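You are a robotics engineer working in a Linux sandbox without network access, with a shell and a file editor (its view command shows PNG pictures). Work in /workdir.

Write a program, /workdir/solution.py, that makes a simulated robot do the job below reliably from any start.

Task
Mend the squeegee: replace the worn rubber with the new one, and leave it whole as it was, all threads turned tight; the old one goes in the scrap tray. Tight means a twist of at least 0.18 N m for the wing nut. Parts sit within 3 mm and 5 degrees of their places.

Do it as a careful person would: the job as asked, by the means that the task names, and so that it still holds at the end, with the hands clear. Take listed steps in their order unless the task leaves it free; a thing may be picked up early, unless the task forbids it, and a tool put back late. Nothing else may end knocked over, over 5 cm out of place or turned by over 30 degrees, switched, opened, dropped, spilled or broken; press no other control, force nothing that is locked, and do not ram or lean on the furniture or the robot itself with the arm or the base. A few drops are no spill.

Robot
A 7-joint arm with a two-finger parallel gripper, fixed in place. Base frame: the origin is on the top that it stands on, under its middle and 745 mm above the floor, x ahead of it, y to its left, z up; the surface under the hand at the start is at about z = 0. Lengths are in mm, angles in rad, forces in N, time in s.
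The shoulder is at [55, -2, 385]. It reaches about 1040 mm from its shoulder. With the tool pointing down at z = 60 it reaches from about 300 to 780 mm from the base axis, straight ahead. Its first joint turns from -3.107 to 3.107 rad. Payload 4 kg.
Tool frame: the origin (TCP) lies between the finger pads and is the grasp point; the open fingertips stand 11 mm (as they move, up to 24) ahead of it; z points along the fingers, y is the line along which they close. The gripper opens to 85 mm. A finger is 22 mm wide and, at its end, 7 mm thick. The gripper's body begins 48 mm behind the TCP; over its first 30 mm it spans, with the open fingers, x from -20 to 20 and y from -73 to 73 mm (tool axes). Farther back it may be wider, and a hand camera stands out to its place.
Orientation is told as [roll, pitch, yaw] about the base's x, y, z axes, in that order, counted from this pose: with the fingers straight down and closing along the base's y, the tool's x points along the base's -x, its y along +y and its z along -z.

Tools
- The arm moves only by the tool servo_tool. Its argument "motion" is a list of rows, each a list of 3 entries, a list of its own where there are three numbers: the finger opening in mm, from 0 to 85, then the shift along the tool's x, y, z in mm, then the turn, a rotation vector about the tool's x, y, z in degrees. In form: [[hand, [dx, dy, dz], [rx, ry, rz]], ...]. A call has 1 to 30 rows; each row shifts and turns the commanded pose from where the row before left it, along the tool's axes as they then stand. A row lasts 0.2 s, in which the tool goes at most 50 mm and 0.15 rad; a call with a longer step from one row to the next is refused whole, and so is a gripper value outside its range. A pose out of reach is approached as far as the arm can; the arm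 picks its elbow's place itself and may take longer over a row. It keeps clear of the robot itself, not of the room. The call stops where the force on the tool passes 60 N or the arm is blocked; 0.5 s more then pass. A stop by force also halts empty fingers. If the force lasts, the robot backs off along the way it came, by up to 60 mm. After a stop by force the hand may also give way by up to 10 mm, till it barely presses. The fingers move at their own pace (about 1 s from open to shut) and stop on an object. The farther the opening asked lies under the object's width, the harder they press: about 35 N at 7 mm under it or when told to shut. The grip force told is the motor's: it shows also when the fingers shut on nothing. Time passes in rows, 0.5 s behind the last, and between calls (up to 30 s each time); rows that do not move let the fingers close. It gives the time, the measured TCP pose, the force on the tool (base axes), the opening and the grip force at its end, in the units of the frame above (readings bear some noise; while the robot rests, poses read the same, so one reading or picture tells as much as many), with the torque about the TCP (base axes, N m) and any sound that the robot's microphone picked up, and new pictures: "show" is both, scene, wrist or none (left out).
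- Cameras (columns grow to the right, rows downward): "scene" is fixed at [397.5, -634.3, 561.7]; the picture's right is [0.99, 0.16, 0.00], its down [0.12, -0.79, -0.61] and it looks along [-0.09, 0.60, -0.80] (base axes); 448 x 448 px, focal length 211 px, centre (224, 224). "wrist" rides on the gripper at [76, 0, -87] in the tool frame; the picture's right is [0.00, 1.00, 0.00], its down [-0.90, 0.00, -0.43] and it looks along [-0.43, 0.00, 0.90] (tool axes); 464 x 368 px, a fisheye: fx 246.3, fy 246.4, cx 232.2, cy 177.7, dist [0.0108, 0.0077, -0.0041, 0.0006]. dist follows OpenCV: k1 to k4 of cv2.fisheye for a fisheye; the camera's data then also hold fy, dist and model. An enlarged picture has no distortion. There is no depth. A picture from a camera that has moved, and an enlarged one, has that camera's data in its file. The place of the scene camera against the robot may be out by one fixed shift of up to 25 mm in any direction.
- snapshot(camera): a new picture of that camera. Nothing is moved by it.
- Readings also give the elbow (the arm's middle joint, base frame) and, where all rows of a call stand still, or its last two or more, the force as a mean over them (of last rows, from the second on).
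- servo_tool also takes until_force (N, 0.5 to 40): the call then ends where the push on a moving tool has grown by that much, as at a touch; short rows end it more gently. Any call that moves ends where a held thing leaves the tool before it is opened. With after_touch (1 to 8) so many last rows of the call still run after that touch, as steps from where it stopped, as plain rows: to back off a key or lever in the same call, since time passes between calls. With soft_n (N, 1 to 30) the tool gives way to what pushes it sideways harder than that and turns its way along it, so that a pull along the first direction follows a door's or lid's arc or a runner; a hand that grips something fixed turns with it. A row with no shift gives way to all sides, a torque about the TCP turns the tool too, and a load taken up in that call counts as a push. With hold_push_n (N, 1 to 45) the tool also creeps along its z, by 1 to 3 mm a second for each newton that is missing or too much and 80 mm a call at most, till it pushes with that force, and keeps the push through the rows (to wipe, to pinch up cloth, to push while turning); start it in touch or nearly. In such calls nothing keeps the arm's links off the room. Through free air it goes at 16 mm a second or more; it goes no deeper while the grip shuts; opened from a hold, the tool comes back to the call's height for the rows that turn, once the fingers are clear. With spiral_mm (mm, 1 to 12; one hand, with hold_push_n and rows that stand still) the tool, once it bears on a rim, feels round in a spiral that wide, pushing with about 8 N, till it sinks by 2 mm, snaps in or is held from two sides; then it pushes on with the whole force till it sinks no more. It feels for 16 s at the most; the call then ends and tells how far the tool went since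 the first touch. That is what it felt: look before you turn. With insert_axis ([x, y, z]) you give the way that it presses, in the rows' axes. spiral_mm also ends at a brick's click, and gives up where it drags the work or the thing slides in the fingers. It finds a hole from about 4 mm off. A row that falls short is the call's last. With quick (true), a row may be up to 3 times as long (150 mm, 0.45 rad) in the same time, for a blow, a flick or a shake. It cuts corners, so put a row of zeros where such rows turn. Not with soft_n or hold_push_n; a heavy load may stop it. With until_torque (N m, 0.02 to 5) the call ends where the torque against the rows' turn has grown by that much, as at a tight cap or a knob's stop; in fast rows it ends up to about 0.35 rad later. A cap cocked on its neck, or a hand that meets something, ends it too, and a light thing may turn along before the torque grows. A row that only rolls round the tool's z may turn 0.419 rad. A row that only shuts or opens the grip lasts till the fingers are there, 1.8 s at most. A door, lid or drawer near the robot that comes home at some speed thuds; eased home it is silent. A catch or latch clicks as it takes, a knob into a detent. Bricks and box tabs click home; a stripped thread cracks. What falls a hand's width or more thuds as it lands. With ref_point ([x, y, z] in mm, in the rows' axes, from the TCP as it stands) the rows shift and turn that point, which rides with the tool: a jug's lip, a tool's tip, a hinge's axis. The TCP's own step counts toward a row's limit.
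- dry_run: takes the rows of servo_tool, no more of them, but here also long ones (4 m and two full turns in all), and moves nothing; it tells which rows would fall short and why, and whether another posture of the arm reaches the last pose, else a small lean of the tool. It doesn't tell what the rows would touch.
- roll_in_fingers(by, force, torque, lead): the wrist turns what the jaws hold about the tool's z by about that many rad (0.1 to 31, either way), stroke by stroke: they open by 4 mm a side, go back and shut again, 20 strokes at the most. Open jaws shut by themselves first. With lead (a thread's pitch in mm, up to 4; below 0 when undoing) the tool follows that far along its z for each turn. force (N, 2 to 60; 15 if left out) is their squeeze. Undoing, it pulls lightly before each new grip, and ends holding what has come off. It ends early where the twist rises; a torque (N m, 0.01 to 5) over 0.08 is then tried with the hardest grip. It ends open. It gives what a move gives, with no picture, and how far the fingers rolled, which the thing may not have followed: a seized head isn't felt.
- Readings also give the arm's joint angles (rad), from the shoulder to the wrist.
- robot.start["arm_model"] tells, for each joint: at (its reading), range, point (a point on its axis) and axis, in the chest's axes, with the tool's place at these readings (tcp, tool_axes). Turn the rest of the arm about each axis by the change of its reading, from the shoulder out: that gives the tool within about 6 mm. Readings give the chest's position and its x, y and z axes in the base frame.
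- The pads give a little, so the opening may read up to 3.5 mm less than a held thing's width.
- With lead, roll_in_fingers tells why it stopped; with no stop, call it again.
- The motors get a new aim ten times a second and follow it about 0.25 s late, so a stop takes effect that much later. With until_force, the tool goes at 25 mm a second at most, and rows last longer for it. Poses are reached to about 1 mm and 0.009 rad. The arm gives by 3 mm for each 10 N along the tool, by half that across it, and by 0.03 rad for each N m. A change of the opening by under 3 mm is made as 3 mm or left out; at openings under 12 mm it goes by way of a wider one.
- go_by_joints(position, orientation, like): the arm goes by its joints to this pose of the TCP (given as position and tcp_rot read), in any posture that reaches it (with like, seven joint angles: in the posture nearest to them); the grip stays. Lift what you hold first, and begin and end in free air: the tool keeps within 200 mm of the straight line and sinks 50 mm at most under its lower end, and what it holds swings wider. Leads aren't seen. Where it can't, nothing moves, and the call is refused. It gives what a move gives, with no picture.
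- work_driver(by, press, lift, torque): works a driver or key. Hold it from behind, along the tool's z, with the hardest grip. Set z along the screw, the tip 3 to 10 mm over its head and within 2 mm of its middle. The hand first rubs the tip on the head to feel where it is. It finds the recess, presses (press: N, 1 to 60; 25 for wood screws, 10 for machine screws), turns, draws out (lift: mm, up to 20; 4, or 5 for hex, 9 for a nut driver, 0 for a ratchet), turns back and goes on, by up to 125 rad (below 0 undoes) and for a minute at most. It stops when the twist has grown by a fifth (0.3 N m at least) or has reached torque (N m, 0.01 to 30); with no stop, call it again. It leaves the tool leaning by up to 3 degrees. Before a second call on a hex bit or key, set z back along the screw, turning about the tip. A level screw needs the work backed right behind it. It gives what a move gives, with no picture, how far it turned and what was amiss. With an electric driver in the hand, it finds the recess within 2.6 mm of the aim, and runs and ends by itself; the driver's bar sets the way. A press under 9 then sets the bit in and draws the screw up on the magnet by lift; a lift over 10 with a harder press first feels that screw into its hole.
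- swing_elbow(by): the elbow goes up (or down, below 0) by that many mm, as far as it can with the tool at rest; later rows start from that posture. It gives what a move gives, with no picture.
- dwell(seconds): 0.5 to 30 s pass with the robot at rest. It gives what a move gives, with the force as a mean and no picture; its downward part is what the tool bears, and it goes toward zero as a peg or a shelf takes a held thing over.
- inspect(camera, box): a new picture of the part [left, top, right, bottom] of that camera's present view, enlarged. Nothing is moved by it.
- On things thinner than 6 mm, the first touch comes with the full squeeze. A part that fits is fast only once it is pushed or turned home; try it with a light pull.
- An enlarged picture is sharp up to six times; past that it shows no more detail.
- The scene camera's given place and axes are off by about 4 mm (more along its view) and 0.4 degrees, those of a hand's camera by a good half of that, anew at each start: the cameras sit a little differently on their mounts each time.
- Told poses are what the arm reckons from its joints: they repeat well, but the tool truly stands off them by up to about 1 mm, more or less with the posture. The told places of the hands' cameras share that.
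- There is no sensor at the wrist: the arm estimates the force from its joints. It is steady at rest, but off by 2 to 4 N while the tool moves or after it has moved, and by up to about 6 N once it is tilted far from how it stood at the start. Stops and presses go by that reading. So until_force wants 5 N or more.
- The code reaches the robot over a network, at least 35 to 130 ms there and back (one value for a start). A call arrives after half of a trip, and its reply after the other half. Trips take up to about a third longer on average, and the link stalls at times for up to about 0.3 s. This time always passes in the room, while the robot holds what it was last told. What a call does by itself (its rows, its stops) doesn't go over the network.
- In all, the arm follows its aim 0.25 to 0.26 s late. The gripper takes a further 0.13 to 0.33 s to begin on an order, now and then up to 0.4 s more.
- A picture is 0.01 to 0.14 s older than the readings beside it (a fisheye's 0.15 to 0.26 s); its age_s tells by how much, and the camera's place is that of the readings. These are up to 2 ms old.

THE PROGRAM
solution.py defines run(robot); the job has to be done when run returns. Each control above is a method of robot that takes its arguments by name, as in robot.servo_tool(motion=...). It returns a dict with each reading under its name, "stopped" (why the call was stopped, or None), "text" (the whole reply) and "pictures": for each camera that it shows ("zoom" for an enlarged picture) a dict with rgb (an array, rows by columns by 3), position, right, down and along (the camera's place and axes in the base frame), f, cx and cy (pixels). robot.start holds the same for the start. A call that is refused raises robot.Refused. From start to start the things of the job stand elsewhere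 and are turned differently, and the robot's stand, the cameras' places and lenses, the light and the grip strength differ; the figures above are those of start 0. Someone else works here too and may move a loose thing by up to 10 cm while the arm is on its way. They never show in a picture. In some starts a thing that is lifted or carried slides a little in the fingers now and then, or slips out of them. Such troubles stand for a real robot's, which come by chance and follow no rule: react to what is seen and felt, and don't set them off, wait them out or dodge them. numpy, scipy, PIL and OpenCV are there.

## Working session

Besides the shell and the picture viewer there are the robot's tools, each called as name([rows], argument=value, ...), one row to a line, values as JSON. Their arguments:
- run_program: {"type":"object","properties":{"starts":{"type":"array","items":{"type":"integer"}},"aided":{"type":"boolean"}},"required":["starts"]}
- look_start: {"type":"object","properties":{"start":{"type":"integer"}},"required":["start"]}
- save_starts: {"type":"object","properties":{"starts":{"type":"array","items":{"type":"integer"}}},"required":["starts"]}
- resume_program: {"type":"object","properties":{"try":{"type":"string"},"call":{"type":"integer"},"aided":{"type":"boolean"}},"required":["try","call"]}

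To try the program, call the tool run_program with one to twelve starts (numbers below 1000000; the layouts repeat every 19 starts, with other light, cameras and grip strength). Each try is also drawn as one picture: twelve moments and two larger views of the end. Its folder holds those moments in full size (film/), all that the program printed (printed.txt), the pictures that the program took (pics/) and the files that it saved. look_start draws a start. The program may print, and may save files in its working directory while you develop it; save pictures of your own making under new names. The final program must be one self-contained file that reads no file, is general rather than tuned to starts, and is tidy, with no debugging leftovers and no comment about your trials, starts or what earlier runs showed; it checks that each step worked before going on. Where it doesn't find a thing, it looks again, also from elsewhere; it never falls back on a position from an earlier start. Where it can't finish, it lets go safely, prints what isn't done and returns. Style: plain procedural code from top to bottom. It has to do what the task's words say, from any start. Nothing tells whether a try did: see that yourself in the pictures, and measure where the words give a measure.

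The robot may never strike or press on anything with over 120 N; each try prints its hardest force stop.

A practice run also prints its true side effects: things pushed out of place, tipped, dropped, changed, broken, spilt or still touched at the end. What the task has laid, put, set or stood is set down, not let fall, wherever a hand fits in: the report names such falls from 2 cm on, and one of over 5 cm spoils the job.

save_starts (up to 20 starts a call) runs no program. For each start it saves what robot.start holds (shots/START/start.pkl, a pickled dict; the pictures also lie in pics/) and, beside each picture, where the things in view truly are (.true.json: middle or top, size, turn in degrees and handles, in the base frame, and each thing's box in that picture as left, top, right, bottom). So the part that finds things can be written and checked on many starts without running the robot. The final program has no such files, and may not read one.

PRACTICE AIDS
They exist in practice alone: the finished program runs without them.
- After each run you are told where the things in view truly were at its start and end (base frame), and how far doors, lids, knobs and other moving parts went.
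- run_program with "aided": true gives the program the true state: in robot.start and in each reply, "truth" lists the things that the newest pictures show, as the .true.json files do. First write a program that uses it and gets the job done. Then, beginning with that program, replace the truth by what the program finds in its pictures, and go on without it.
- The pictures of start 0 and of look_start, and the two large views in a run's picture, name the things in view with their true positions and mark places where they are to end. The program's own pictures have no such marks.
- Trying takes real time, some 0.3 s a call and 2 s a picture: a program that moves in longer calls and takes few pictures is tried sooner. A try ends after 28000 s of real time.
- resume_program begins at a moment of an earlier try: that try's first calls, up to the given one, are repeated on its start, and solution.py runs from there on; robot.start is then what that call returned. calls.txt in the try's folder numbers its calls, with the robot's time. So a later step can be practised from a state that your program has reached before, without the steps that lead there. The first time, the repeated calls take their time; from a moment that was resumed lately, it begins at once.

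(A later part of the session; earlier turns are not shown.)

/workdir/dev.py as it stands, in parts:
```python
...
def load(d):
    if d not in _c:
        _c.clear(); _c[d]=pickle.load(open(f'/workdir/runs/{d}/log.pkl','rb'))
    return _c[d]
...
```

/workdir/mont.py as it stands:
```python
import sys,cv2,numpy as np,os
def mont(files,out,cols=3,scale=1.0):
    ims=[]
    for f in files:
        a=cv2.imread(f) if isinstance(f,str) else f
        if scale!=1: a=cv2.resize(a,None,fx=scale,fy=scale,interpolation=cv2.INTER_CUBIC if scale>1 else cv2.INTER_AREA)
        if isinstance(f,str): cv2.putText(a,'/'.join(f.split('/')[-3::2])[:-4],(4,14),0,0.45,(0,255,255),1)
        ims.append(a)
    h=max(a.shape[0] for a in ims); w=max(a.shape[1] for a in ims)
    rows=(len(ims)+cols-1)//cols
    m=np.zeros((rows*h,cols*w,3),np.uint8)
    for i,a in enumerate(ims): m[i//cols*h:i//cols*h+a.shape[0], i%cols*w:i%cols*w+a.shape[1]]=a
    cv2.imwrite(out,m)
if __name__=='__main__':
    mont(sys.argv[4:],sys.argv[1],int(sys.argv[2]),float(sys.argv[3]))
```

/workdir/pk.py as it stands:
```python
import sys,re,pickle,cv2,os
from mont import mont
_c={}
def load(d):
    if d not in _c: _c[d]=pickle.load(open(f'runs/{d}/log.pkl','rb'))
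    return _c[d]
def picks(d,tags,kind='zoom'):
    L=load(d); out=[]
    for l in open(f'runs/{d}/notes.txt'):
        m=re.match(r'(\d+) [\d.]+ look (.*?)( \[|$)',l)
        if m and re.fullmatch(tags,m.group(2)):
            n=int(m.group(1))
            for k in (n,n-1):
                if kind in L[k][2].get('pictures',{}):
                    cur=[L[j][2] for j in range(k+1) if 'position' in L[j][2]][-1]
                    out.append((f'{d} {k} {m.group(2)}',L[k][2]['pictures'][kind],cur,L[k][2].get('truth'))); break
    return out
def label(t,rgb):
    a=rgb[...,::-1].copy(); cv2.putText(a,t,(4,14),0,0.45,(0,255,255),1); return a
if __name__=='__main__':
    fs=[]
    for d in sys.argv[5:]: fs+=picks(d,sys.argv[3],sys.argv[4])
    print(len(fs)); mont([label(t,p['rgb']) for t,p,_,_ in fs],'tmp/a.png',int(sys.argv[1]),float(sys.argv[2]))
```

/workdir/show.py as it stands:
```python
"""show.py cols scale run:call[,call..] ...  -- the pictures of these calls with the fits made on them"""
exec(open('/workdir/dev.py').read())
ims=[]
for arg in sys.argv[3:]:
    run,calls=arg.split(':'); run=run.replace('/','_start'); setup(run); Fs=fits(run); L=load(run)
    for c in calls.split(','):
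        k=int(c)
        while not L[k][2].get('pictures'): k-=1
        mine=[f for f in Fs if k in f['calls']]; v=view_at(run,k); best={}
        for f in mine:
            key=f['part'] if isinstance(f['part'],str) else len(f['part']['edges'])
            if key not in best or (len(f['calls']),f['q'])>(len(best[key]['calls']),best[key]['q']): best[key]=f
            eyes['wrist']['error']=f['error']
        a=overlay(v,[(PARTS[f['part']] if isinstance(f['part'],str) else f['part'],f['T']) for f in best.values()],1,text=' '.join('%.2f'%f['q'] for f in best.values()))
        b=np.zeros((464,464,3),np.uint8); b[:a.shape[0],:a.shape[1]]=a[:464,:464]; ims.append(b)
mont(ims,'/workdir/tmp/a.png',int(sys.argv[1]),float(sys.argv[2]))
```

```bash
cd /workdir && python3 - <<'E'
exec(open('/workdir/dev.py').read())
L=load('023_start763'); print([k for k in range(335,630) if L[k][0] in('inspect','snapshot') and (k<345 or k>568)])
E
python3 show.py 3 0.9 023/763:341,574,604,613
```

```text
[335, 338, 341, 344, 571, 574, 583, 586, 589, 592, 595, 598, 601, 604, 616, 619, 622, 625, 628]
```

```bash
cd /workdir && ls && wc -l p1.py p2.py p3.py && cat p1.py
```

```text
__pycache__
aided.py
dev.py
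devlog.py
ed.py
ev.py
ev.sh
geo.py
hist.py
lib0.py
mk.sh
mont.py
motion.py
nt.sh
old
p1.py
p2.py
p3.py
pics
pk.py
runs
shots
show.py
solution.py
start0
t1.py
t10.py
t11.py
t12.py
t13.py
t14.py
t15.py
t16.py
t17.py
t18.py
t19.py
t2.py
t20.py
t21.py
t22.py
t23.py
t24.py
t25.py
t26.py
t27.py
t28.py
t29.py
t3.py
t30.py
t31.py
t32.py
t4.py
t5.py
t6.py
t7.py
t8.py
t9.py
tmp
tr.py
trial.py
x1.py
  193 p1.py
  403 p2.py
  799 p3.py
 1395 total
"""Mends the squeegee: takes off the wing nuts, the clamp bar and the worn rubber, and builds it up with the new rubber."""
import contextlib
import itertools
import math

import cv2
import numpy as np
from scipy.optimize import least_squares
from scipy.spatial import ConvexHull
from scipy.spatial.transform import Rotation

UP = np.array([0.0, 0.0, 1.0])
FINGERS_DOWN = np.diag([-1.0, 1.0, -1.0])
STILL = [0.0, 0.0, 0.0]
arm = {}


def first(items):
    return items[0]


def wrap(angle):
    return (angle + math.pi) % (2 * math.pi) - math.pi


def rot(vector):
    return Rotation.from_rotvec(vector).as_matrix()


def rotvec(R):
    return Rotation.from_matrix(R).as_rotvec()


def pose(p, R):
    T = np.eye(4)
    T[:3, :3], T[:3, 3] = R, p
    return T


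def shift(x, y, z):
    return pose([x, y, z], np.eye(3))


def turn(x, y, z):
    return pose(STILL, rot([x, y, z]))


def twist(x):
    return pose(x[:3], rot(x[3:]))


def untwist(T):
    return np.r_[T[:3, 3], rotvec(T[:3, :3])]


def flat(p, yaw):
    return pose(p, rot(yaw * UP))


def upright(p, yaw):
    """Tool pose with the fingers straight down."""
    return pose(p, rot(yaw * UP) @ FINGERS_DOWN)


def raised(T, dz):
    return shift(0, 0, dz) @ T


def apply(T, points):
    return np.asarray(points, float) @ T[:3, :3].T + T[:3, 3]


def yaw_of(T):
    return math.atan2(T[1, 0], T[0, 0])


def tilt_of(T):
    return math.acos(np.clip(T[2, 2], -1, 1))


def near(A, B, distance, angle):
    return np.linalg.norm(A[:3, 3] - B[:3, 3]) < distance and np.linalg.norm(rotvec(A[:3, :3].T @ B[:3, :3])) < angle


def here():
    reply = arm["reply"]
    return pose(reply["position"], Rotation.from_euler("xyz", reply["tcp_rot"]).as_matrix() @ FINGERS_DOWN)


def tip_length(opening):
    """How far the fingertips stand ahead of the TCP."""
    return float(np.interp(opening, [0, 24, 35, 50, 60, 72, 85], [24.0, 24.0, 23.0, 20.9, 18.9, 15.5, 10.8]))


def lean_and_yaw(T):
    axis = np.cross(-UP, T[:3, 2])
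    lean = axis / max(np.linalg.norm(axis), 1e-9) * math.acos(np.clip(-T[2, 2], -1, 1))
    return lean, yaw_of(rot(-lean) @ T[:3, :3] @ FINGERS_DOWN)


def wrist_centre(T):
    return T[:3, 3] - arm["hand_length"] * T[:3, 2] - arm["shoulder"]


def bearing(T):
    return math.atan2(*wrist_centre(T)[1::-1])


def wrist_roll(T):
    """About the angle that the last joint has at this pose."""
    return wrap(lean_and_yaw(T)[1] - bearing(T) - math.pi)


def facing(p, roll):
    """Tool pose with the fingers straight down and the last joint at about that angle."""
    return upright(p, bearing(upright(p, 0)) + math.pi + roll)


def present_roll():
    joint = arm["reply"]["joint angles"][6]
    return joint + wrap(wrist_roll(here()) - joint)


def begin(robot):
    start = robot.start
    model = start["arm_model"]
    arm.update(robot=robot, reply=start, hand=min(start["grip_width"], 85.0), load=None)
    arm["shoulder"] = np.array([*model["point"][0][:2], model["point"][1][2]]) + start["chest position"]
    arm["hand_length"] = float(np.linalg.norm(np.subtract(model["point"][5], model["tcp"])))


def run_rows(rows, **options):
    """Runs any number of rows; gives the reason of a stop, or None."""
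    for i in range(0, len(rows), 30):
        arm["reply"] = arm["robot"].servo_tool(motion=rows[i:i + 30], show="none", **options)
        arm["hand"] = rows[i:i + 30][-1][0]
        if arm["reply"]["stopped"]:
            return arm["reply"]["stopped"]
    return None


def rows_through(poses, hand):
    """Rows count from the measured pose, which takes out the arm's present error."""
    rows, last = [], here()
    for T in poses:
        step = np.linalg.inv(last) @ T
        along, about = np.round(step[:3, 3], 1), np.round(np.degrees(rotvec(step[:3, :3])), 1)
        rows.append([float(hand), along.tolist(), about.tolist()])
        last = last @ pose(along, rot(np.radians(about)))
    return rows


def line(A, B, step):
    about = rotvec(A[:3, :3].T @ B[:3, :3])
    n = max(1, math.ceil(max(np.linalg.norm(B[:3, 3] - A[:3, 3]) / step, np.linalg.norm(about) / 0.14)))
    return [pose(A[:3, 3] + (B[:3, 3] - A[:3, 3]) * k / n, A[:3, :3] @ rot(about * k / n)) for k in range(1, n + 1)]


def move(T, step=30.0, **options):
    return run_rows(rows_through(line(here(), T, step), arm["hand"]), **options)


def grip(hand):
    run_rows([[float(hand), STILL, STILL]])
    return arm["reply"]["grip_width"]


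def roll_rows(angle, rise, hand, pace=0.4):
    """Rows that turn the hand about its own axis, counter-clockwise from above, and draw it back by rise."""
    n = max(1, math.ceil(abs(angle) / pace))
    turns = np.diff(np.round(np.linspace(0, -math.degrees(angle), n + 1), 1))
    shifts = np.diff(np.round(np.linspace(0, -rise, n + 1), 1))
    return [[float(hand), [0.0, 0.0, round(float(s), 1)], [0.0, 0.0, round(float(t), 1)]] for s, t in zip(shifts, turns)]


def route(A, B, step, bulge):
    """Poses from A to B that go round the arm's base, wider by bulge, and keep the last joint within its range."""
    (lean_a, yaw_a), (lean_b, _) = lean_and_yaw(A), lean_and_yaw(B)
    roll_a, roll_b = present_roll(), wrist_roll(B)
    if abs(roll_b) > 2.95 and abs(roll_b - roll_a) > math.pi:
        roll_b -= math.copysign(2 * math.pi, roll_b)
    spin = wrap(bearing(B) - bearing(A)) + roll_b - roll_a
    a, b, centre = A[:3, 3], B[:3, 3], arm["shoulder"][:2]
    n = max(1, math.ceil(max((1.2 * np.linalg.norm(b - a) + 2 * bulge) / step, (abs(spin) + np.linalg.norm(lean_b - lean_a)) / 0.135)))
    nearest = min(300.0, np.linalg.norm(a[:2] - centre), np.linalg.norm(b[:2] - centre))
    poses = []
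    for part in np.arange(1, n + 1) / n:
        p = a + (b - a) * part
        radius = max(np.linalg.norm(p[:2] - centre), 1.0)
        p[:2] = centre + (p[:2] - centre) * (max(radius, nearest) + bulge * min(1.0, 4 * part, 4 * (1 - part))) / radius
        goal = pose(p, rot(lean_a + (lean_b - lean_a) * part) @ upright(STILL, yaw_a + spin * part)[:3, :3])
        poses += line(poses[-1] if poses else A, goal, 1.1 * step)
    return poses
```

```bash
cd /workdir && cat p3.py | head -420
```

```text
# Getting about. The bench's frame is the squeegee's: x along the bar, y toward the handle and the card behind it.

bench = {}
STAND = [block((-115, 120), (-160, 160), (0, 110)), block((-20, 140), (-80, 80), (0, 450))]
KEEP_OUT, KNUCKLES = block((-160, 148), (-236, 236), (-50, 170)), [[0, y, -42] for y in (-48, 0, 48)]
JIG = [block((-138, 138), (-24, 112), (0, 16)), block((-127, -111), (12, 100), (0, 34)), block((111, 127), (12, 100), (0, 34))]
CARD = solid([[x, y, z] for x in (-320, 380) for y, z in ((120, 0), (210, 275), (450, 275), (450, 0))])
HANDLE = list(itertools.product((-115, 115), (28, 100), (PLATE, 52)))
STATION = shape(solids=[*JIG, *BODY["solids"], CARD])
CARRY_HEIGHT = STUD_TOP + 6


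def at(x, y, z):
    return bench["frame"] @ shift(x, y, z)


def on_bench(T):
    return np.linalg.inv(bench["frame"]) @ T


def in_work_area(T):
    x, y, z = on_bench(T)[:3, 3]
    return -540 < x < 500 and -350 < y < 150 and -8 < z < 90 and 180 < np.linalg.norm(T[:2, 3] - arm["shoulder"][:2]) < 920


def loose_solids(but):
    return [planes for thing in bench["things"] if thing is not but for planes in placed(thing, thing["pose"])["solids"]]


def obstacles(but):
    return STAND + placed(STATION, bench["frame"])["solids"] + loose_solids(but)


def gaps(points, solids):
    """About how far the points keep from each solid."""
    return np.array([(points @ planes[:, :3].T + planes[:, 3]).max(1).min() for planes in solids])


def leeway(T):
    """How far the arm is from what it can't do: reach farther, fold closer, meet its stand, or pass over its shoulder."""
    wrist = wrist_centre(T)
    folded = np.linalg.norm([*wrist[:2], max(wrist[2], 0.0)]) - 256 + min(wrist[2] + 70, 0.0) / 4
    return np.r_[714 - np.linalg.norm(wrist), folded, gaps(apply(T, KNUCKLES), [KEEP_OUT]), np.linalg.norm(wrist - 420 * UP) - 375]


def hand_track(T, opening):
    """Points of the hand at this pose and on its way in."""
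    return np.vstack([apply(T @ shift(0, 0, -back), hand_outline(opening)) for back in (0, 4, 12, 24)])


def clearance(T, opening, solids):
    points = hand_track(T, opening)
    return min(points[:, 2].min(), gaps(points, solids).min())


def strain(T, opening, solids):
    """What speaks against a pose of the hand: its reach, the last joint's range and things in the way."""
    return np.maximum(4 - leeway(T), 0).sum() + 0.1 * wrist_roll(T) ** 4 + 3 * max(0.0, 1 - clearance(T, opening, solids))


def over(T, distance):
    """A pose of the open hand that points at T from that distance and lies along it, as upright as may be."""
    solids, out = obstacles(None), math.atan2(*(T[:2, 3] - arm["shoulder"][:2])[::-1])
    options = [(lean, flat(T[:3, 3], out) @ turn(0, -lean, 0) @ upright(STILL, yaw_of(T) - out + side) @ shift(0, 0, -distance))
               for lean in np.arange(-6, 13) * 0.05 for side in (0, math.pi)]
    return min(options, key=lambda option: 10 * abs(option[0]) + strain(option[1], 85, solids))[1]


def load_points():
    """Points of the held thing, in the tool frame."""
    return apply(arm["load"]["hold"], arm["load"]["edges"][:, :3]) if arm["load"] else np.zeros((0, 3))


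def way_to(T, hand):
    """Poses that lead up, across and down to T, no higher and no wider than the things on the way ask."""
    A, step, ways = here(), 25.0 if arm["load"] else 40.0, []
    solids, points = obstacles(arm["load"]), np.vstack([hand_outline(hand), load_points()])

    def room(P):
        return np.r_[gaps(apply(P, points), solids), leeway(P)]

    wanted = np.minimum(4, np.minimum(room(A), room(T)) - 0.5)
    for rise, bulge in sorted(itertools.product((0, 15, 35, 70, 120), (0, 30, 70, 120)), key=sum):
        high_a, high_b = (raised(P, max(A[2, 3], T[2, 3]) + rise - P[2, 3]) for P in (A, T))
        across = route(high_a, high_b, step, bulge)
        lack = np.maximum(wanted - np.min([room(P) for P in (high_a, *across)], axis=0), 0).sum()
        if not near(high_a, high_b, 12, 0.2):
            lack += max(0.0, 32 - min(apply(P, points)[:, 2].min() for P in (high_a, *across)))
        up, down = ([] if near(P, Q, 1, 1) else line(P, Q, step) for P, Q in ((A, high_a), (high_b, T)))
        ways.append((20 * lack + rise + bulge, up + across + down))
        if lack < 0.1:
            break
    return min(ways, key=first)[1]


def go_to(T, hand):
    """Tells whether the hand got to the pose."""
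    if not run_rows(rows_through(way_to(T, hand), hand)) and not near(here(), T, 3, 0.03):
        move(T)
    return near(here(), T, 5, 0.06)


def untangle():
    """Raises an elbow that has swung low. If the wrist or shoulder has turned over, takes up the usual posture high above the table."""
    if arm["reply"]["elbow"][2] < 500 and abs(arm["reply"]["joint angles"][2]) > 0.6:
        with contextlib.suppress(arm["robot"].Refused):
            arm["reply"] = arm["robot"].swing_elbow(by=200)
    joints = arm["reply"]["joint angles"]
    if joints[1] > 0 and abs(joints[6] - present_roll()) < 1.5:
        return False
    T = facing(at(0, -150, 280)[:3, 3], 0.0)
    go_to(T, arm["hand"])
    if near(here(), T, 60, 4):
        with contextlib.suppress(arm["robot"].Refused):
            arm["reply"] = arm["robot"].go_by_joints(position=T[:3, 3].tolist(), orientation=[0.0, 0.0, lean_and_yaw(T)[1]],
                                                     like=[bearing(T), 0.6, 0.0, 1.4, 0.0, 1.15, 0.0])
    return True


def travel(T):
    """Takes the open hand to the pose, or as far above it as the things there ask."""
    solids = obstacles(None)
    untangle()
    go_to(min((raised(T, dz) for dz in range(0, 100, 5)), key=lambda P: P[2, 3] + 20 * max(0.0, 5 - clearance(P, 85, solids))), 85)


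# Finding things. A thing is a shape with the pose where it was seen last.

def spot_squeegee():
    """Looks with both cameras and yields where the squeegee seems to be; between looks the hand goes elsewhere, feeling its way."""
    lookout = raised(here(), max(0.0, 350 - here()[2, 3]))
    for swing in (0.0, 0.25, -0.25, 0.5, -0.5):
        for camera in ("scene", "wrist"):
            move(raised(turn(0, 0, swing) @ lookout, 80 if swing else 0), **({"until_force": 15} if swing else {}))
            spots = colour_spots(wide_view(camera), ORANGE)[:3]
            fits = [best_fit(WHOLE, spun(WHOLE, spot, [shift(0, -50, 0)]), look(around(spot, 200), camera),
                             90, 3.0, [8, 8, 12, 0, 0, 0.06]) for spot in spots]
            score, T = max(fits, key=first, default=(0.0, None))
            if score > 0.42:
                yield flat([*T[:2, 3], 0], yaw_of(T))


def find_squeegee():
    for guess in spot_squeegee():
        bench.update(frame=guess, things=[])
        travel(over(at(0, -30, 0) @ turn(0, 0, math.pi / 2), 280))
        score, T = best_fit(WHOLE, spun(WHOLE, guess), look(around(at(0, 0, 40), 190)), 70, 3.0, [8, 8, 5, 0, 0, 0.06])
        if score > 0.45:
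            bench["frame"] = flat([*T[:2, 3], 0], yaw_of(T))
            return
    raise RuntimeError("the squeegee is nowhere to be seen")


def assembly(rubber, *, bar=False, nuts=False):
    """The shape of the squeegee with these parts on it."""
    parts = [placed(rubber, shift(0, 0, PLATE))] if rubber else []
    parts += [placed(BAR, shift(0, 0, BAR_SEAT))] if bar else []
    return joined(*parts, *([placed(hub_shape(), shift(x, 0, NUT_SEAT)) for x in STUDS] if nuts else [BODY]))


def calibrate():
    """Looks at the squeegee from four sides, which tells both where it is and how the hand's camera is mounted."""
    model, guess, views, sights = assembly(OLD_RUBBER, bar=True, nuts=True), bench["frame"], [], []
    marks = np.array([[x, 0, NUT_SEAT + HUB] for x in STUDS] + [[x, y, 40] for x in (-100, 100) for y in (-25, 12)])
    sides = [upright(at(0, 0, 125)[:3, 3], yaw_of(guess) + 0.3 + k * math.pi / 2) for k in range(4)]
    for T in sorted(sides, key=wrist_roll, reverse=present_roll() > 0):
        travel(T)
        view = look(apply(guess, 1.15 * marks))
        score, seen = best_fit(model, [guess @ shift(0, 0, z) @ turn(0, 0, a) for z in (-6, 0, 6) for a in (-0.03, 0, 0.03)],
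                               view, 22, 1.5, [5, 5, 5, 0.004, 0.004, 0.02], 3)
        if score > 0.45:
            views.append(view)
            sights.append(project(view, apply(seen, marks)))
    if len(views) < 3:
        raise RuntimeError("the squeegee can't be made out well enough")

    def misses(x):
        eyes["wrist"]["error"], bench["frame"] = twist(x[:6]), guess @ flat([x[6], x[7], 0], x[8])
        errors = [(project(view, apply(bench["frame"], marks)) - sight).ravel() * 280 / view["f"] for view, sight in zip(views, sights)]
        return np.concatenate([*errors, x[:6] / [2, 2, 4, 0.004, 0.004, 0.004]])

    misses(least_squares(misses, np.zeros(9), x_scale=[1, 1, 1, 0.01, 0.01, 0.01, 1, 1, 0.01]).x)


def measure_squeegee(model):
    """The squeegee has play in its jig. Measures it anew from both ends, and checks that it looks like the model."""
    views = []
    for T in sorted((upright(at(0, 0, 115)[:3, 3], yaw_of(bench["frame"]) + side) for side in (0, math.pi)), key=wrist_roll):
        travel(T)
        views.append(look(apply(bench["frame"], [[x, y, 40] for x in (-115, 115) for y in (-40, 40)])))
    score, T = polish(model, bench["frame"], views, [2.5, 2.5, 0, 0, 0, 0.015], 2.0)
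    if score < 0.35:
        raise RuntimeError("the squeegee doesn't look as it should")
    bench["frame"] = T


def look_around(T, radius):
    """An enlarged view of the place. The handle is dyed in it, so that it isn't taken for the worn rubber."""
    return dyed(look(around(T, radius)), apply(bench["frame"], HANDLE))


def study(thing, guess):
    """Looks closely at the place from two sides; from the front if the thing leans or lies close by the squeegee.

    Gives how well the thing fits there, and its pose."""
    span, cell, distance, solids = thing["span"], thing["cell"], thing["distance"], obstacles(None)
    for _ in range(3):
        x, y, z = on_bench(guess)[:3, 3]
        from_front = tilt_of(guess) > 0.3 or abs(x) < 140 and -65 < y < 0 and z < 15
        T, views = over(at(x, y - 0.9 * distance, z) if from_front else guess, distance), []
        sides = [T @ shift(0, side * (25 + 0.3 * distance), 0) for side in (-1, 1)]
        for P in (min(sides, key=lambda P: strain(P, 85, solids) + 0.02 * on_bench(P)[1, 3]), T):
            travel(P)
            views.append(look_around(raised(guess, 8), span + 20 * cell))
        level = pose(STILL, guess[:3, :3])
        _, found = best_fit(thing, spun(thing, guess, [level]), views[1], 24 * cell, cell, thing["freedom"])
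        score, found = at_rest(thing, *polish(thing, found, views, thing["freedom"], cell), views)
        settled = np.linalg.norm(found[:3, 3] - guess[:3, 3]) < 8 * cell and abs(found[:3, 0] @ guess[:3, 0]) > 0.96
        if settled or score < 0.5 * thing["sure"] or not in_work_area(found):
            break
        guess = found
    return score, found


def at_rest(thing, score, T, views):
    """A thing that seems about level, at a height where it can rest, is taken to rest there unless that fits worse."""
    level = min(thing["levels"], key=lambda z: abs(z - T[2, 3]))
    if tilt_of(T) > 0.25 or abs(level - T[2, 3]) > 4 * thing["cell"]:
        return score, T
    freedom = np.multiply(thing["freedom"], [1, 1, 0, 0, 0, 1])
    resting = polish(thing, flat([*T[:2, 3], level], yaw_of(T)), views, freedom, thing["cell"])
    return resting if resting[0] > score - 0.07 else (score, T)


def is_other(thing, T):
    return any(other is not thing and other["name"] == thing["name"] and near(other["pose"], T, 16, 4) for other in bench["things"])


def search(thing):
    """Goes over the table piece by piece, outward from where the thing was, and yields the likely poses."""
    cell = 1.4 * thing["cell"]
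    x, y, _ = on_bench(thing["pose"])[:3, 3]
    offsets = sorted(itertools.product(range(-5, 6), repeat=2), key=np.linalg.norm)
    tiles = [at(x + 85 * cell * i, y + 85 * cell * j, 0) for i, j in offsets]
    for tile in list(filter(in_work_area, tiles))[:40]:
        x, y, _ = on_bench(tile)[:3, 3]
        travel(over(at(x, min(y, -160), 0), 260))
        view = look_around(raised(tile, 20), 60 * cell + thing["span"])
        guesses = sweep(thing, spun(thing, tile, thing["stances"]), view, 50 * cell, cell, 16)
        fits = [refine(thing, T, [view], thing["freedom"], np.geomspace(1.3 * cell, 0.4, 7)) for T in guesses]
        scored = [(agreement(thing, T, [view], 0.6), T) for T in fits if not is_other(thing, T)]
        for score, T in sorted(scored, key=first, reverse=True)[:3]:
            if score > 0.7 * thing["sure"]:
                yield T


def locate(thing, hints=()):
    """Looks for the thing where it was last, then at the hints, and else all over the table. Tells whether it was found."""
    for guess in itertools.chain([thing["pose"]], hints, search(thing)):
        score, T = study(thing, guess)
        if score > thing["sure"] and in_work_area(T) and not is_other(thing, T):
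            alike_both_ways = thing.get("middle") == 0
            thing["pose"] = T @ turn(0, 0, math.pi) if alike_both_ways and T[:3, 0] @ thing["pose"][:3, 0] < 0 else T
            return True
    return False


def find(thing, hints=()):
    if not locate(thing, hints):
        raise RuntimeError(f"{thing['name']} can't be found")
    return thing["pose"]


def add_thing(part, T):
    bench["things"].append(dict(part, pose=T, misses=[]))
    return bench["things"][-1]


def discover(part, colour):
    """Finds a thing for the first time, beginning where its colour shows."""
    travel(over(at(0, -120, 0) @ turn(0, 0, math.pi / 2), 300))
    spots = [spot for camera in ("wrist", "scene") for spot in list(filter(in_work_area, colour_spots(wide_view(camera), colour)))[:2]]
    thing = add_thing(part, spots[0] if spots else at(0, -150, 0))
    find(thing, spots[1:])
    return thing


def bare_place(x, y, half_x, half_y):
    """The place nearest to the wanted one where the table is bare for so far to each side."""
    travel(over(at(x, y, 0) @ turn(0, 0, math.pi / 2), 220))
    view, cell = wide_view("wrist"), 3.0
    xs, ys = np.meshgrid(np.arange(-330, 331, cell), np.arange(-330, -20, cell))
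    grid = apply(bench["frame"], np.stack([xs, ys, 0 * xs], -1))
    rgb = cv2.GaussianBlur(sample(view, grid), (0, 0), 0.8)
    light = rgb.mean(2) + 20
    rough = cv2.morphologyEx(light, cv2.MORPH_GRADIENT, np.ones((3, 3))) > 0.12 * light
    busy = rough | (light < 0.55 * np.median(light)) | (colour_classes(rgb)[GREY] == 0) | ~in_picture(view, grid)
    for thing in bench["things"]:
        for px, py, _ in apply(on_bench(thing["pose"]), thing["edges"][::4, :3]):
            busy |= np.hypot(xs - px, ys - py) < 6
    busy = np.pad(busy[1:-1, 1:-1], 1, constant_values=True).astype(np.float32)
    window = (2 * round(half_x / cell) + 1, 2 * round(half_y / cell) + 1)
    crowd = cv2.boxFilter(busy, -1, window, normalize=False, borderType=cv2.BORDER_REPLICATE)
    awkward = np.maximum(np.abs(np.linalg.norm(grid[..., :2] - arm["shoulder"][:2], axis=2) - 505) - 185, 0)
    best = np.argmin(np.hypot(xs - x, ys - y) + 15 * crowd + 5 * awkward)
    return at(xs.flat[best], ys.flat[best], 0)


# Taking and laying down. A held thing has its pose in the tool frame as "hold".

def in_reach(T, opening):
    above = T @ shift(0, 0, -36)
    poses = way_to(above, opening)[3::4] + [above, T]
    return "would fall short" not in arm["robot"].dry_run(motion=rows_through(poses[-30:], opening))


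def take(thing, grasps):
    """Closes the fingers on the thing by the best grasp in reach, shunning those that missed. Tells whether they hold it.

    A grasp is its drawback, the tool's pose in the thing's frame, the opening to come with and the widths that the fingers may find."""
    def drawback(grasp):
        return grasp[0] + 12 * sum(near(thing["pose"] @ grasp[1], T, 0.3 * thing["span"], 4) for T in thing["misses"])

    untangle()
    best = sorted(grasps, key=drawback)[:60]
    _, grasp, opening, (thinnest, thickest) = next((g for g in best if in_reach(thing["pose"] @ g[1], g[2])), best[0])
    T = thing["pose"] @ grasp
    if go_to(T @ shift(0, 0, -36), opening):
        if move(T @ shift(0, 0, -14), 5.0, until_force=9) or move(T, 2.0, until_force=7):
            move(here() @ shift(0, 0, -1))
        arm["load"], thing["hold"] = thing, np.linalg.inv(here()) @ thing["pose"]
        if near(here(), T, 4, 0.1) and thinnest < grip(0) < thickest:
            thing["gripped"] = arm["reply"]["grip_width"]
            return True
        let_go(opening)
    print(f"Missed {thing['name']}.")
    thing["misses"].append(T)
    return False


def holding():
    """Whether the load is still between the fingers. If it isn't, the hand opens and draws back."""
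    if arm["load"] and abs(arm["reply"]["grip_width"] - arm["load"]["gripped"]) > max(2.0, 0.15 * arm["load"]["gripped"]):
        thing = arm["load"]
        print(f"Lost hold of {thing['name']}.")
        let_go(thing["gripped"] + 12)
        x, y, z = on_bench(thing["pose"])[:3, 3]
        level = min(z, BAR_SEAT) if abs(x) < 110 and -36 < y < 85 else 0.0
        thing["pose"] = flat([*thing["pose"][:2, 3], level], yaw_of(thing["pose"]))
    return arm["load"] is not None


def let_go(opening):
    arm["load"]["pose"], arm["load"] = here() @ arm["load"]["hold"], None
    grip(min(opening, 85))
    move(raised(here() @ shift(0, 0, -20), 25), 20)


def give_up_load():
    """Lowers the load where it is till something bears it, and lets go."""
    if holding():
        move(raised(here(), -3 - apply(here(), load_points())[:, 2].min()), 4, until_force=7)
    if holding():
        let_go(arm["load"]["gripped"] + 12)


def lift(height):
    """Raises the load straight up till its lowest point is at that height."""
    if holding():
        move(raised(here(), max(0.0, height - apply(here(), load_points())[:, 2].min())), 8)
    return holding()


def carry(T):
    arrived = go_to(T, arm["hand"]) or holding() and untangle() and holding() and go_to(T, arm["hand"])
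    return holding() and arrived


def lower(T, height, force):
    """Brings the tool down on T from that height till the load bears. Gives how far above T that was."""
    move(raised(T, height + 3), 12)
    move(raised(T, height))
    move(raised(T, -3), max(1.0, (height + 3) / 28), until_force=force)
    return here()[2, 3] - T[2, 3]


def outline(thing):
    """Points of the thing, in the bench's frame."""
    return apply(on_bench(thing["pose"]), thing["edges"][:, :3])


def wedged(thing):
    """Whether the thing lies on the table with a part of it under the lip of a rubber on the squeegee."""
    points = outline(thing)
    raised_to_lip = apply(bench["frame"], points * [1, 1, 0] + (PLATE + 6) * UP)
    return points[:, 2].max() < PLATE + 6 and np.abs(points[:, 0]).min() < 110 and gaps(raised_to_lip, loose_solids(thing)).min() < 3


def rake(slab):
    """Presses the shut fingertips on the slab and draws it away from the squeegee, or tips it if it stands on edge."""
    points, solids, frame = outline(slab), obstacles(slab), bench["frame"]
    (x, y, _), top = points.mean(0), points[:, 2].max()
    away = math.copysign(1, x) * frame[:3, 0] if abs(x) > 138 and y > -50 else -frame[:3, 1]
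    above = at(x, min(y, -49.5) if wedged(slab) else y, top + tip_length(0))[:3, 3]
    T = min((upright(above, yaw_of(frame) + quarter * math.pi / 2) for quarter in range(4)), key=lambda T: strain(T, 0, solids))
    untangle()
    if go_to(raised(T, 40), 0):
        move(raised(T, 12), 12)
        if move(raised(T, -top / 2), 1.5, until_force=7):
            move(shift(*(30 * away)) @ here(), 3, hold_push_n=8)
            slab["pose"] = shift(*(25 * away)) @ slab["pose"]
        move(raised(here(), 35), 8)


def check_hold(slab):
    """Measures how the slab lies in the fingers now. Tells whether it could be made out."""
    if not holding():
        return False
    squeeze = shift(0, slab["middle"], 0) @ np.diag([1, slab["gripped"] / slab["width"], 1, 1]) @ shift(0, -slab["middle"], 0)
```

```bash
cd /workdir && cat p3.py | tail -n +421
```

```text
    model, guess, freedom = placed(slab, squeeze), here() @ slab["hold"], [5, 1.5, 3, 0.03, 0.08, 0.015]
    score, T = polish(model, guess, [look(apply(guess, slab["edges"][:, :3]))], freedom, 2.5)
    if score < 0.8:
        slid = [guess @ shift(0, 0, z) @ turn(0, a, 0) for z in (-4, 0, 4) for a in np.arange(-6, 7) * 0.06]
        _, guess = best_fit(model, slid, wide_view("wrist"), 100, 2.0, freedom)
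        score, T = max((score, T), polish(model, guess, [look(apply(guess, slab["edges"][:, :3]))], freedom, 2.5), key=first)
    if score > 0.6:
        slab["hold"] = np.linalg.inv(here()) @ T
    return score > 0.6


def slab_grasps(slab):
    """Grasps across the slab, each with its drawback. If the slab leans, the fingers may stand steeper than its sides."""
    slope = slab["pose"][2, 1]
    low_edge = -math.copysign(slab["width"] / 2, slope)
    slants = list(itertools.product((0, 0.12, 0.24, 0.36, 0.48), (1.6, 5.0))) if abs(slope) > 0.3 else [(0, 1.6)]
    for side, lean, along, (roll, rise) in itertools.product((0, math.pi), np.arange(-5, 6) * 0.08, np.arange(-75, 76, 15), slants):
        edge = shift(along, slab["middle"] + low_edge, rise + 11 * abs(math.sin(lean)))
        grasp = edge @ turn(-math.copysign(roll, slope), 0, 0) @ shift(0, -low_edge, 0) @ turn(0, lean, 0)
        yield 15 * abs(lean) + abs(along) / 6 + 8 * roll + rise, grasp @ upright([0, 0, tip_length(slab["width"] - 1)], side)


def slide_on_studs(slab, goal):
    """Feels the slab's holes onto the studs. Tells whether it went down."""
    height = STUD_TOP + 3 - goal[2, 3]
    for x, y, a in ((0, 0, 0), (1, 0, 0), (-1, 0, 0), (0, 1, 0), (0, -1, 0), (0, 0, 1), (0, 0, -1),
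                    (1, 1, 0), (-1, -1, 0), (1, -1, 0), (-1, 1, 0)):
        if not check_hold(slab):
            return False
        if lower(goal @ flat([1.3 * x, 1.3 * y, 0], 0.015 * a) @ np.linalg.inv(slab["hold"]), height, 10) < height - 12:
            return holding()
        if not lift(CARRY_HEIGHT):
            return False
    return False


def hover(slab, place):
    return carry(raised(place, CARRY_HEIGHT - place[2, 3]) @ np.linalg.inv(slab["hold"]))


def set_down(slab, place):
    """Lays the held slab down level at the place below it. Tells whether it came to rest there."""
    check_hold(slab)
    return holding() and lower(place @ np.linalg.inv(slab["hold"]), 30, 7) < 8 and holding()


def transfer(slab, goals):
    """Takes the slab to one of the goals, or else to the spare place. Tells whether it was laid at a goal."""
    S, solids, width = find(slab), obstacles(slab), slab["width"]
    opening, spares = width + (7 if near(S, at(0, 0, 30), 12, 4) else 11), [bench["spare"] @ turn(0, 0, a) for a in (0, math.pi)]

    def easiest(places, grasp):
        return min(((strain(T @ grasp, width, solids), T) for T in places), key=first)

    grasps = [(cost + strain(S @ G, opening, solids) + min(easiest(goals, G)[0], 25 + easiest(spares, G)[0]), G, opening,
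               (width - 5, width + 3)) for cost, G in slab_grasps(slab) if clearance(S @ G, opening, solids) > -2.5]
    if not grasps or wedged(slab) or tilt_of(S) > 1.1:
        rake(slab)
        return False
    if not take(slab, grasps) or not lift(CARRY_HEIGHT):
        return False
    (effort, goal), (_, spare) = (easiest(places, np.linalg.inv(slab["hold"])) for places in (goals, spares))
    laid = effort < 30 and hover(slab, goal) and (slide_on_studs if near(goal, at(0, 0, 30), 12, 4) else set_down)(slab, goal)
    if laid or lift(CARRY_HEIGHT) and hover(slab, spare) and set_down(slab, spare):
        let_go(width + 6)
    give_up_load()
    return laid


# The wing nuts. The fingers take a nut by its wings, with the TCP at NUT_GRIP above its underside.

NUT_GRIP, NUT_FREE, PITCH = 36.0, 51.3, 1.0
FIRM_TWIST = 0.33  # N m: the 0.18 asked for, and room for the noise of the reading


def on_stud(N):
    x, y, z = on_bench(N)[:3, 3]
    return tilt_of(N) < 0.3 and z > NUT_SEAT - 3 and min(math.hypot(x - stud, y) for stud in STUDS) < 3.5


def take_by_wings(nut, level):
    nut["pose"] = flat([*nut["pose"][:2, 3], level], yaw_of(nut["pose"]))
    grasps = [upright([0, 0, NUT_GRIP], side) for side in (0, math.pi)]
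    return take(nut, [(abs(wrist_roll(nut["pose"] @ G)), G, 16, (2.0, 5.2)) for G in grasps])


def stroke(grip_point, way, pace=0.4, **options):
    """One stroke on a nut, undoing (way 1) or doing up (-1), after a new grip if the wrist needs one.

    The grip point follows the thread. Gives the reason of a stop, or None."""
    if way * present_roll() > 0.6:
        stop = run_rows([[42.0, STILL, STILL], *roll_rows(-way * math.pi, 0, 42)])
        centring = rows_through([upright(grip_point, lean_and_yaw(here())[1])], 42)
        stop = stop or run_rows([*centring, [42.0, STILL, STILL], [0.0, STILL, STILL]])
        if stop or not on_wings():
            return stop or "no grip"
    before = present_roll()
    angle = way * math.pi / 2 - before
    stop = run_rows(roll_rows(angle, angle * PITCH / (2 * math.pi), 0, pace), **options)
    grip_point[2] = max(grip_point[2] + (present_roll() - before) * PITCH / (2 * math.pi), NUT_SEAT + NUT_GRIP)
    return stop


def on_wings():
    return 2.0 < arm["reply"]["grip_width"] < 6.5


def felt_twist():
    return arm["reply"]["wrist_torque"][2]


def sight_stud(nut, seat):
    """With the nut in the fingers near the stud: how well the nut fits, its pose, and the same for the stud."""
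    view = look(np.vstack([apply(here(), load_points()), around(seat, 8)]))
    nut_score, N = polish(NUT, here() @ nut["hold"], [view], [1.5, 1.0, 0, 0, 0, 0], 1.0)
    beside = dict(view, hidden=view["hidden"] + placed(NUT, N)["solids"])
    return (nut_score, N, *polish(STUD, seat, [beside], [2, 2, 0, 0, 0, 0], 1.2))


def comes_off():
    """Raises the held nut a little and leads it along the bar. If the stud still holds it, it goes back."""
    engaged = here()
    move(raised(engaged, 4.5))
    if move(shift(*(14 * bench["frame"][:3, 0])) @ here(), 2, until_force=9) and holding():
        move(engaged, 2)
        return False
    return True


def unscrew(nut):
    """Takes the nut off its stud. Tells whether it is free and in the fingers."""
    if not take_by_wings(nut, nut["pose"][2, 3]):
        return False
    grip_point = nut["pose"][:3, 3] + NUT_GRIP * UP
    for enough in NUT_FREE + NUT_GRIP + PITCH * np.array([0.7, 2.2]):
        while grip_point[2] < enough and on_wings() and not stroke(grip_point, 1):
            pass
        if grip_point[2] < enough or not on_wings():
            break
        nut["hold"] = np.linalg.inv(upright([0, 0, here()[2, 3] - NUT_FREE], 0))
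        if comes_off():
            return lift(CARRY_HEIGHT + 6)
    let_go(42)
    return False


def nut_grasps(nut):
    """Poses of the hand on the wings' faces or across their tips, from any side, and last for a pinch on whatever shows.

    Each comes with its drawback, opening and widths. The farther the hand is from the nut's axis, the harder the nut is to stand up."""
    choices = itertools.product(range(4), np.arange(32) * 0.1, (0, -0.18, 0.18), (0, -4, 4, -7, 7), (12, 14.5))
    for quarter, angle, roll, aside, height in choices:
        way_in = nut["pose"] @ flat([0, 0, height], quarter * math.pi / 2) @ turn(0, angle, 0) @ turn(roll, 0, 0)
        drawback = 6 * angle + 25 * (angle > 1.55) + 20 * abs(roll) + abs(aside) + height
        if quarter % 2:
            yield drawback + 5, way_in @ upright([aside, 0, 18], 0), 43, (32, 39)
        elif angle < 1.2 and not roll:
            yield drawback, way_in @ upright([aside, 0, 24], 0), 14, (2.0, 5.0)
    low, high = outline(nut).min(0), outline(nut).max(0)
    for side, back in itertools.product((-math.pi / 2, math.pi / 2), np.arange(0, (high[1] - low[1]) / 2 + 8.5)):
        middle = at((low[0] + high[0]) / 2, (low[1] + high[1]) / 2 - back, low[2] + tip_length(48))[:3, 3]
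        yield 70 + back, upright(middle, yaw_of(bench["frame"]) + side), 48, (7, 40)


def between_pads(nut, T, margin):
    """How wide the part of the nut is that lies between the pads, at least so far from their edges."""
    x, y, z = apply(np.linalg.inv(T) @ nut["pose"], nut["edges"][:, :3]).T
    covered = y[(np.abs(x) < 11 - margin) & (z < tip_length(35) - margin)]
    return np.ptp(covered) if len(covered) else 0.0


def pick_up_nut(nut):
    """Takes a loose nut however it lies, and draws it out from under the squeegee's lip."""
    lowest = outline(nut)[:, 2].min()
    if lowest < 5:
        nut["pose"] = raised(nut["pose"], -lowest)
    solids, grasps, way_out = obstacles(nut), [], shift(*(UP - 25 * bench["frame"][:3, 1])) if wedged(nut) else np.eye(4)
    for drawback, T, opening, widths in nut_grasps(nut):
        lean, T = math.pi - tilt_of(T), raised(T, max(0.0, 0.7 - apply(T, hand_outline(opening))[:, 2].min()))
        margins = sum(between_pads(nut, T, margin) > widths[0] for margin in (1, 2, 3)) if lean < 0.75 else 0
        room = gaps(hand_track(T, opening), solids).min() if margins else 0.0
        if room > 0.5:
            drawback += 60 * max(0.0, lean - 0.5) + (40, 12, 0)[margins - 1] + 6 * max(0.0, 3 - room) + 3 * strain(T, opening, solids)
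            grasps.append((drawback, np.linalg.inv(nut["pose"]) @ T, opening, widths))
    if not grasps or not take(nut, grasps):
        return False
    if move(way_out @ here(), 4, until_force=15) and holding():
        let_go(nut["gripped"] + 8)
    return lift(nut["pose"][2, 3] + 20)


def stand_nut(nut, place):
    """Sets the held nut down as upright as the hand can lean; it leans any way but over the squeegee."""
    lean, solids, options = min(math.pi - tilt_of(nut["hold"]), 1.08), obstacles(nut), []
    for yaw in np.arange(-6, 6 if lean < 0.4 else 1) * math.pi / 6:
        T = flat(STILL, yaw_of(bench["frame"]) + yaw) @ turn(0, lean, 0) @ upright(STILL, 0)
        points = apply(T, load_points())
        T[:3, 3] = place[:3, 3] - [*points[:, :2].mean(0), points[:, 2].min()]
        roll = wrist_roll(T)
        options.append((strain(T, nut["gripped"] + 12, solids) + 3 * lean * abs(roll) + abs(roll - present_roll()), T))
    T = min(options, key=first)[1]
    if carry(raised(T, 34)) and lower(T, 6 + 6 * lean, 6) < 10 and holding():
        let_go(nut["gripped"] + 14)
        nut["pose"] = flat(place[:3, 3], yaw_of(nut["pose"]))
    give_up_load()


def park_nut(nut):
    """Sees to it that the nut stands free on the table, wherever it is now. Tells whether it could be found and reached."""
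    for _ in range(12):
        if not locate(nut):
            break
        x, y, z = on_bench(nut["pose"])[:3, 3]
        if tilt_of(nut["pose"]) < 0.15 and abs(z) < 3 and not (abs(x) < 165 and y > -70):
            return True
        room = 24 if tilt_of(nut["pose"]) < 0.5 else 45
        place = bare_place(*nut["parking"], room, room)
        if locate(nut) and (unscrew if on_stud(nut["pose"]) else pick_up_nut)(nut):
            stand_nut(nut, place)
    if on_stud(nut["pose"]):
        raise RuntimeError("a wing nut doesn't come off")
    return False


def set_on_stud(nut, seat):
    """Takes the standing nut and sets it on the stud's tip. Gives the point to turn it about, or None."""
    place = nut["pose"]
    if not take_by_wings(nut, 0.0):
        return None
    nut["hold"] = np.linalg.inv(upright([0, 0, here()[2, 3]], 0))
    T = facing(seat[:3, 3] + (NUT_FREE - NUT_SEAT + NUT_GRIP) * UP, math.pi / 2)
    if lift(CARRY_HEIGHT) and carry(raised(T, 9) @ shift(-18, 0, 0)):
        nut_score, N, stud_score, S = sight_stud(nut, seat)
        if nut_score > 0.55 and stud_score > 0.4 and near(N, here() @ nut["hold"], 1.8, 1):
            aim = shift(*(S[:2, 3] - N[:2, 3]), NUT_FREE - N[2, 3]) @ here()
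            move(raised(aim, 9))
            if lower(aim, 4, 6) < 3 and holding():
                return np.r_[aim[:2, 3], NUT_FREE + NUT_GRIP]
    if lift(CARRY_HEIGHT):
        stand_nut(nut, place)
    return None


def borne_twist():
    """Opens the fingers. The twist that the nut truly bore is by how much the reading falls."""
    loaded = felt_twist()
    grip(16)
    return loaded - felt_twist()


def comes_tight(nut):
    """Turns on in small steps for as long as the nut resists. Tells whether it came tight; if not, the fingers hold it again."""
    for _ in range(4):
        if felt_twist() < FIRM_TWIST and arm["reply"]["grip_width"] < nut["gripped"] + 0.8:
            run_rows(roll_rows(-0.04, 0, 0))
    for _ in range(12):
        borne = borne_twist()
        if borne > FIRM_TWIST:
            print(f"A wing nut is tight at {borne:.2f} N m.")
            return True
        grip(0)
        if borne < FIRM_TWIST / 3 or not on_wings():
            break
        run_rows(roll_rows(-0.04, 0, 0))
    return False


def screw_down(nut, grip_point):
    """Turns the held nut down its stud. Tells whether it came tight."""
    lags = 0
    for _ in range(26):
        seating = grip_point[2] < NUT_SEAT + NUT_GRIP + 1.8
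        stroke(grip_point, -1, 0.11 if seating else 0.4, until_torque=0.3)
        if seating and on_wings() and comes_tight(nut):
            return True
        if arm["reply"]["grip_width"] > 6.5 and lags < 2:
            lags, grip_point[2] = lags + 1, grip_point[2] + 2
            grip(18)
            move(raised(here(), 2))
            grip(0)
        elif not on_wings():
            return False
    return False


# The steps of the job.

def park_slab(slab, x, y):
    for _ in range(8):
        bench["spare"] = bare_place(-90, -170, 125, 50)
        transfer(slab, [bare_place(x, y, 125, slab["width"] / 2 + 20) @ shift(0, -slab["middle"], 0)])
        S = find(slab)
        if S[2, 3] < 4 and tilt_of(S) < 0.08 and outline(slab)[:, 1].max() < -56:
            return
    raise RuntimeError(f"{slab['name']} can't be set aside")


def scrap(rubber, tray):
    for attempt in range(8):
        T = find(tray)
        laid = transfer(rubber, [T @ turn(0, 0, a) @ shift(0, -rubber["middle"], TRAY_FLOOR) for a in (0, math.pi)])
        points = apply(np.linalg.inv(find(tray)) @ find(rubber), rubber["edges"][:, :3])
        if np.all(np.abs(points) < [135, 55, 22]) and (laid or attempt > 1):
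            return
    raise RuntimeError("the worn rubber doesn't get into the tray")


def fit_slab(slab, level, below):
    bench["spare"] = bare_place(-90, -170, 125, 50)
    measure_squeegee(below)
    for _ in range(8):
        transfer(slab, [at(0, 0, level)])
        if near(find(slab), at(0, 0, level), 3.5, 0.06):
            return
        if not near(slab["pose"], at(0, 0, level), 150, 4):
            measure_squeegee(below)
    raise RuntimeError(f"{slab['name']} doesn't go onto the studs")


def fit_nut(nut, x):
    """Screws the nut tight on the stud. Gives False if the nut gets out of reach."""
    for _ in range(7):
        if not park_nut(nut):
            return False
        grip_point = set_on_stud(nut, at(x, 0, NUT_SEAT))
        if grip_point is not None:
            tight = screw_down(nut, grip_point)
            let_go(42)
            if locate(nut) and tight and on_stud(nut["pose"]) and nut["pose"][2, 3] < NUT_SEAT + 2:
                return True
    raise RuntimeError("a wing nut doesn't come tight")


STEPS = ["take off the wing nuts", "take off the clamp bar", "put the worn rubber in the tray",
         "fit the new rubber", "fit the clamp bar", "screw the wing nuts tight", "check the squeegee"]


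def mend(done):
    """Does the job and counts the steps. A nut that strays under the rubber or behind the bar is fetched while these are off."""
    find_squeegee()
    calibrate()
    old, bar = add_thing(OLD_RUBBER, at(0, 0, PLATE)), add_thing(BAR, at(0, 0, BAR_SEAT))
    nuts = [add_thing(dict(NUT, parking=(100 + 0.75 * x, -105)), at(x, 0, NUT_SEAT)) for x in STUDS]
    tray, new = discover(TRAY, RED), discover(NEW_RUBBER, GREEN)
    strays = [nut for nut in nuts if not park_nut(nut)]
    done["steps"] = 1
    park_slab(bar, 95, -175)
    done["steps"] = 2
    scrap(old, tray)
    for _ in range(3):
        done["steps"] = 3
        if not all(park_nut(nut) for nut in strays):
            break
        fit_slab(new, PLATE, assembly(None))
        done["steps"] = 4
        fit_slab(bar, BAR_SEAT, assembly(NEW_RUBBER))
        done["steps"] = 5
        if all(fit_nut(nut, x) for nut, x in zip(nuts, STUDS)):
            done["steps"] = 6
            measure_squeegee(assembly(NEW_RUBBER, bar=True, nuts=True))
            return
        done["steps"] = 3
        strays = [nut for nut in nuts if not park_nut(nut)]
        park_slab(bar, 95, -175)
        park_slab(new, -170, -170)
    raise RuntimeError("a wing nut can't be found or reached")


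def run(robot):
    begin(robot)
    set_up_cameras(robot.start["pictures"])
    done = {"steps": 0}
    try:
        mend(done)
        print("The squeegee is mended.")
    except (RuntimeError, ValueError, robot.Refused) as trouble:
        print(f"Stopped, because {trouble}. Not done: {', '.join(STEPS[done['steps']:])}.")
        give_up_load()
    move(raised(here(), max(0.0, 220 - here()[2, 3])))
```

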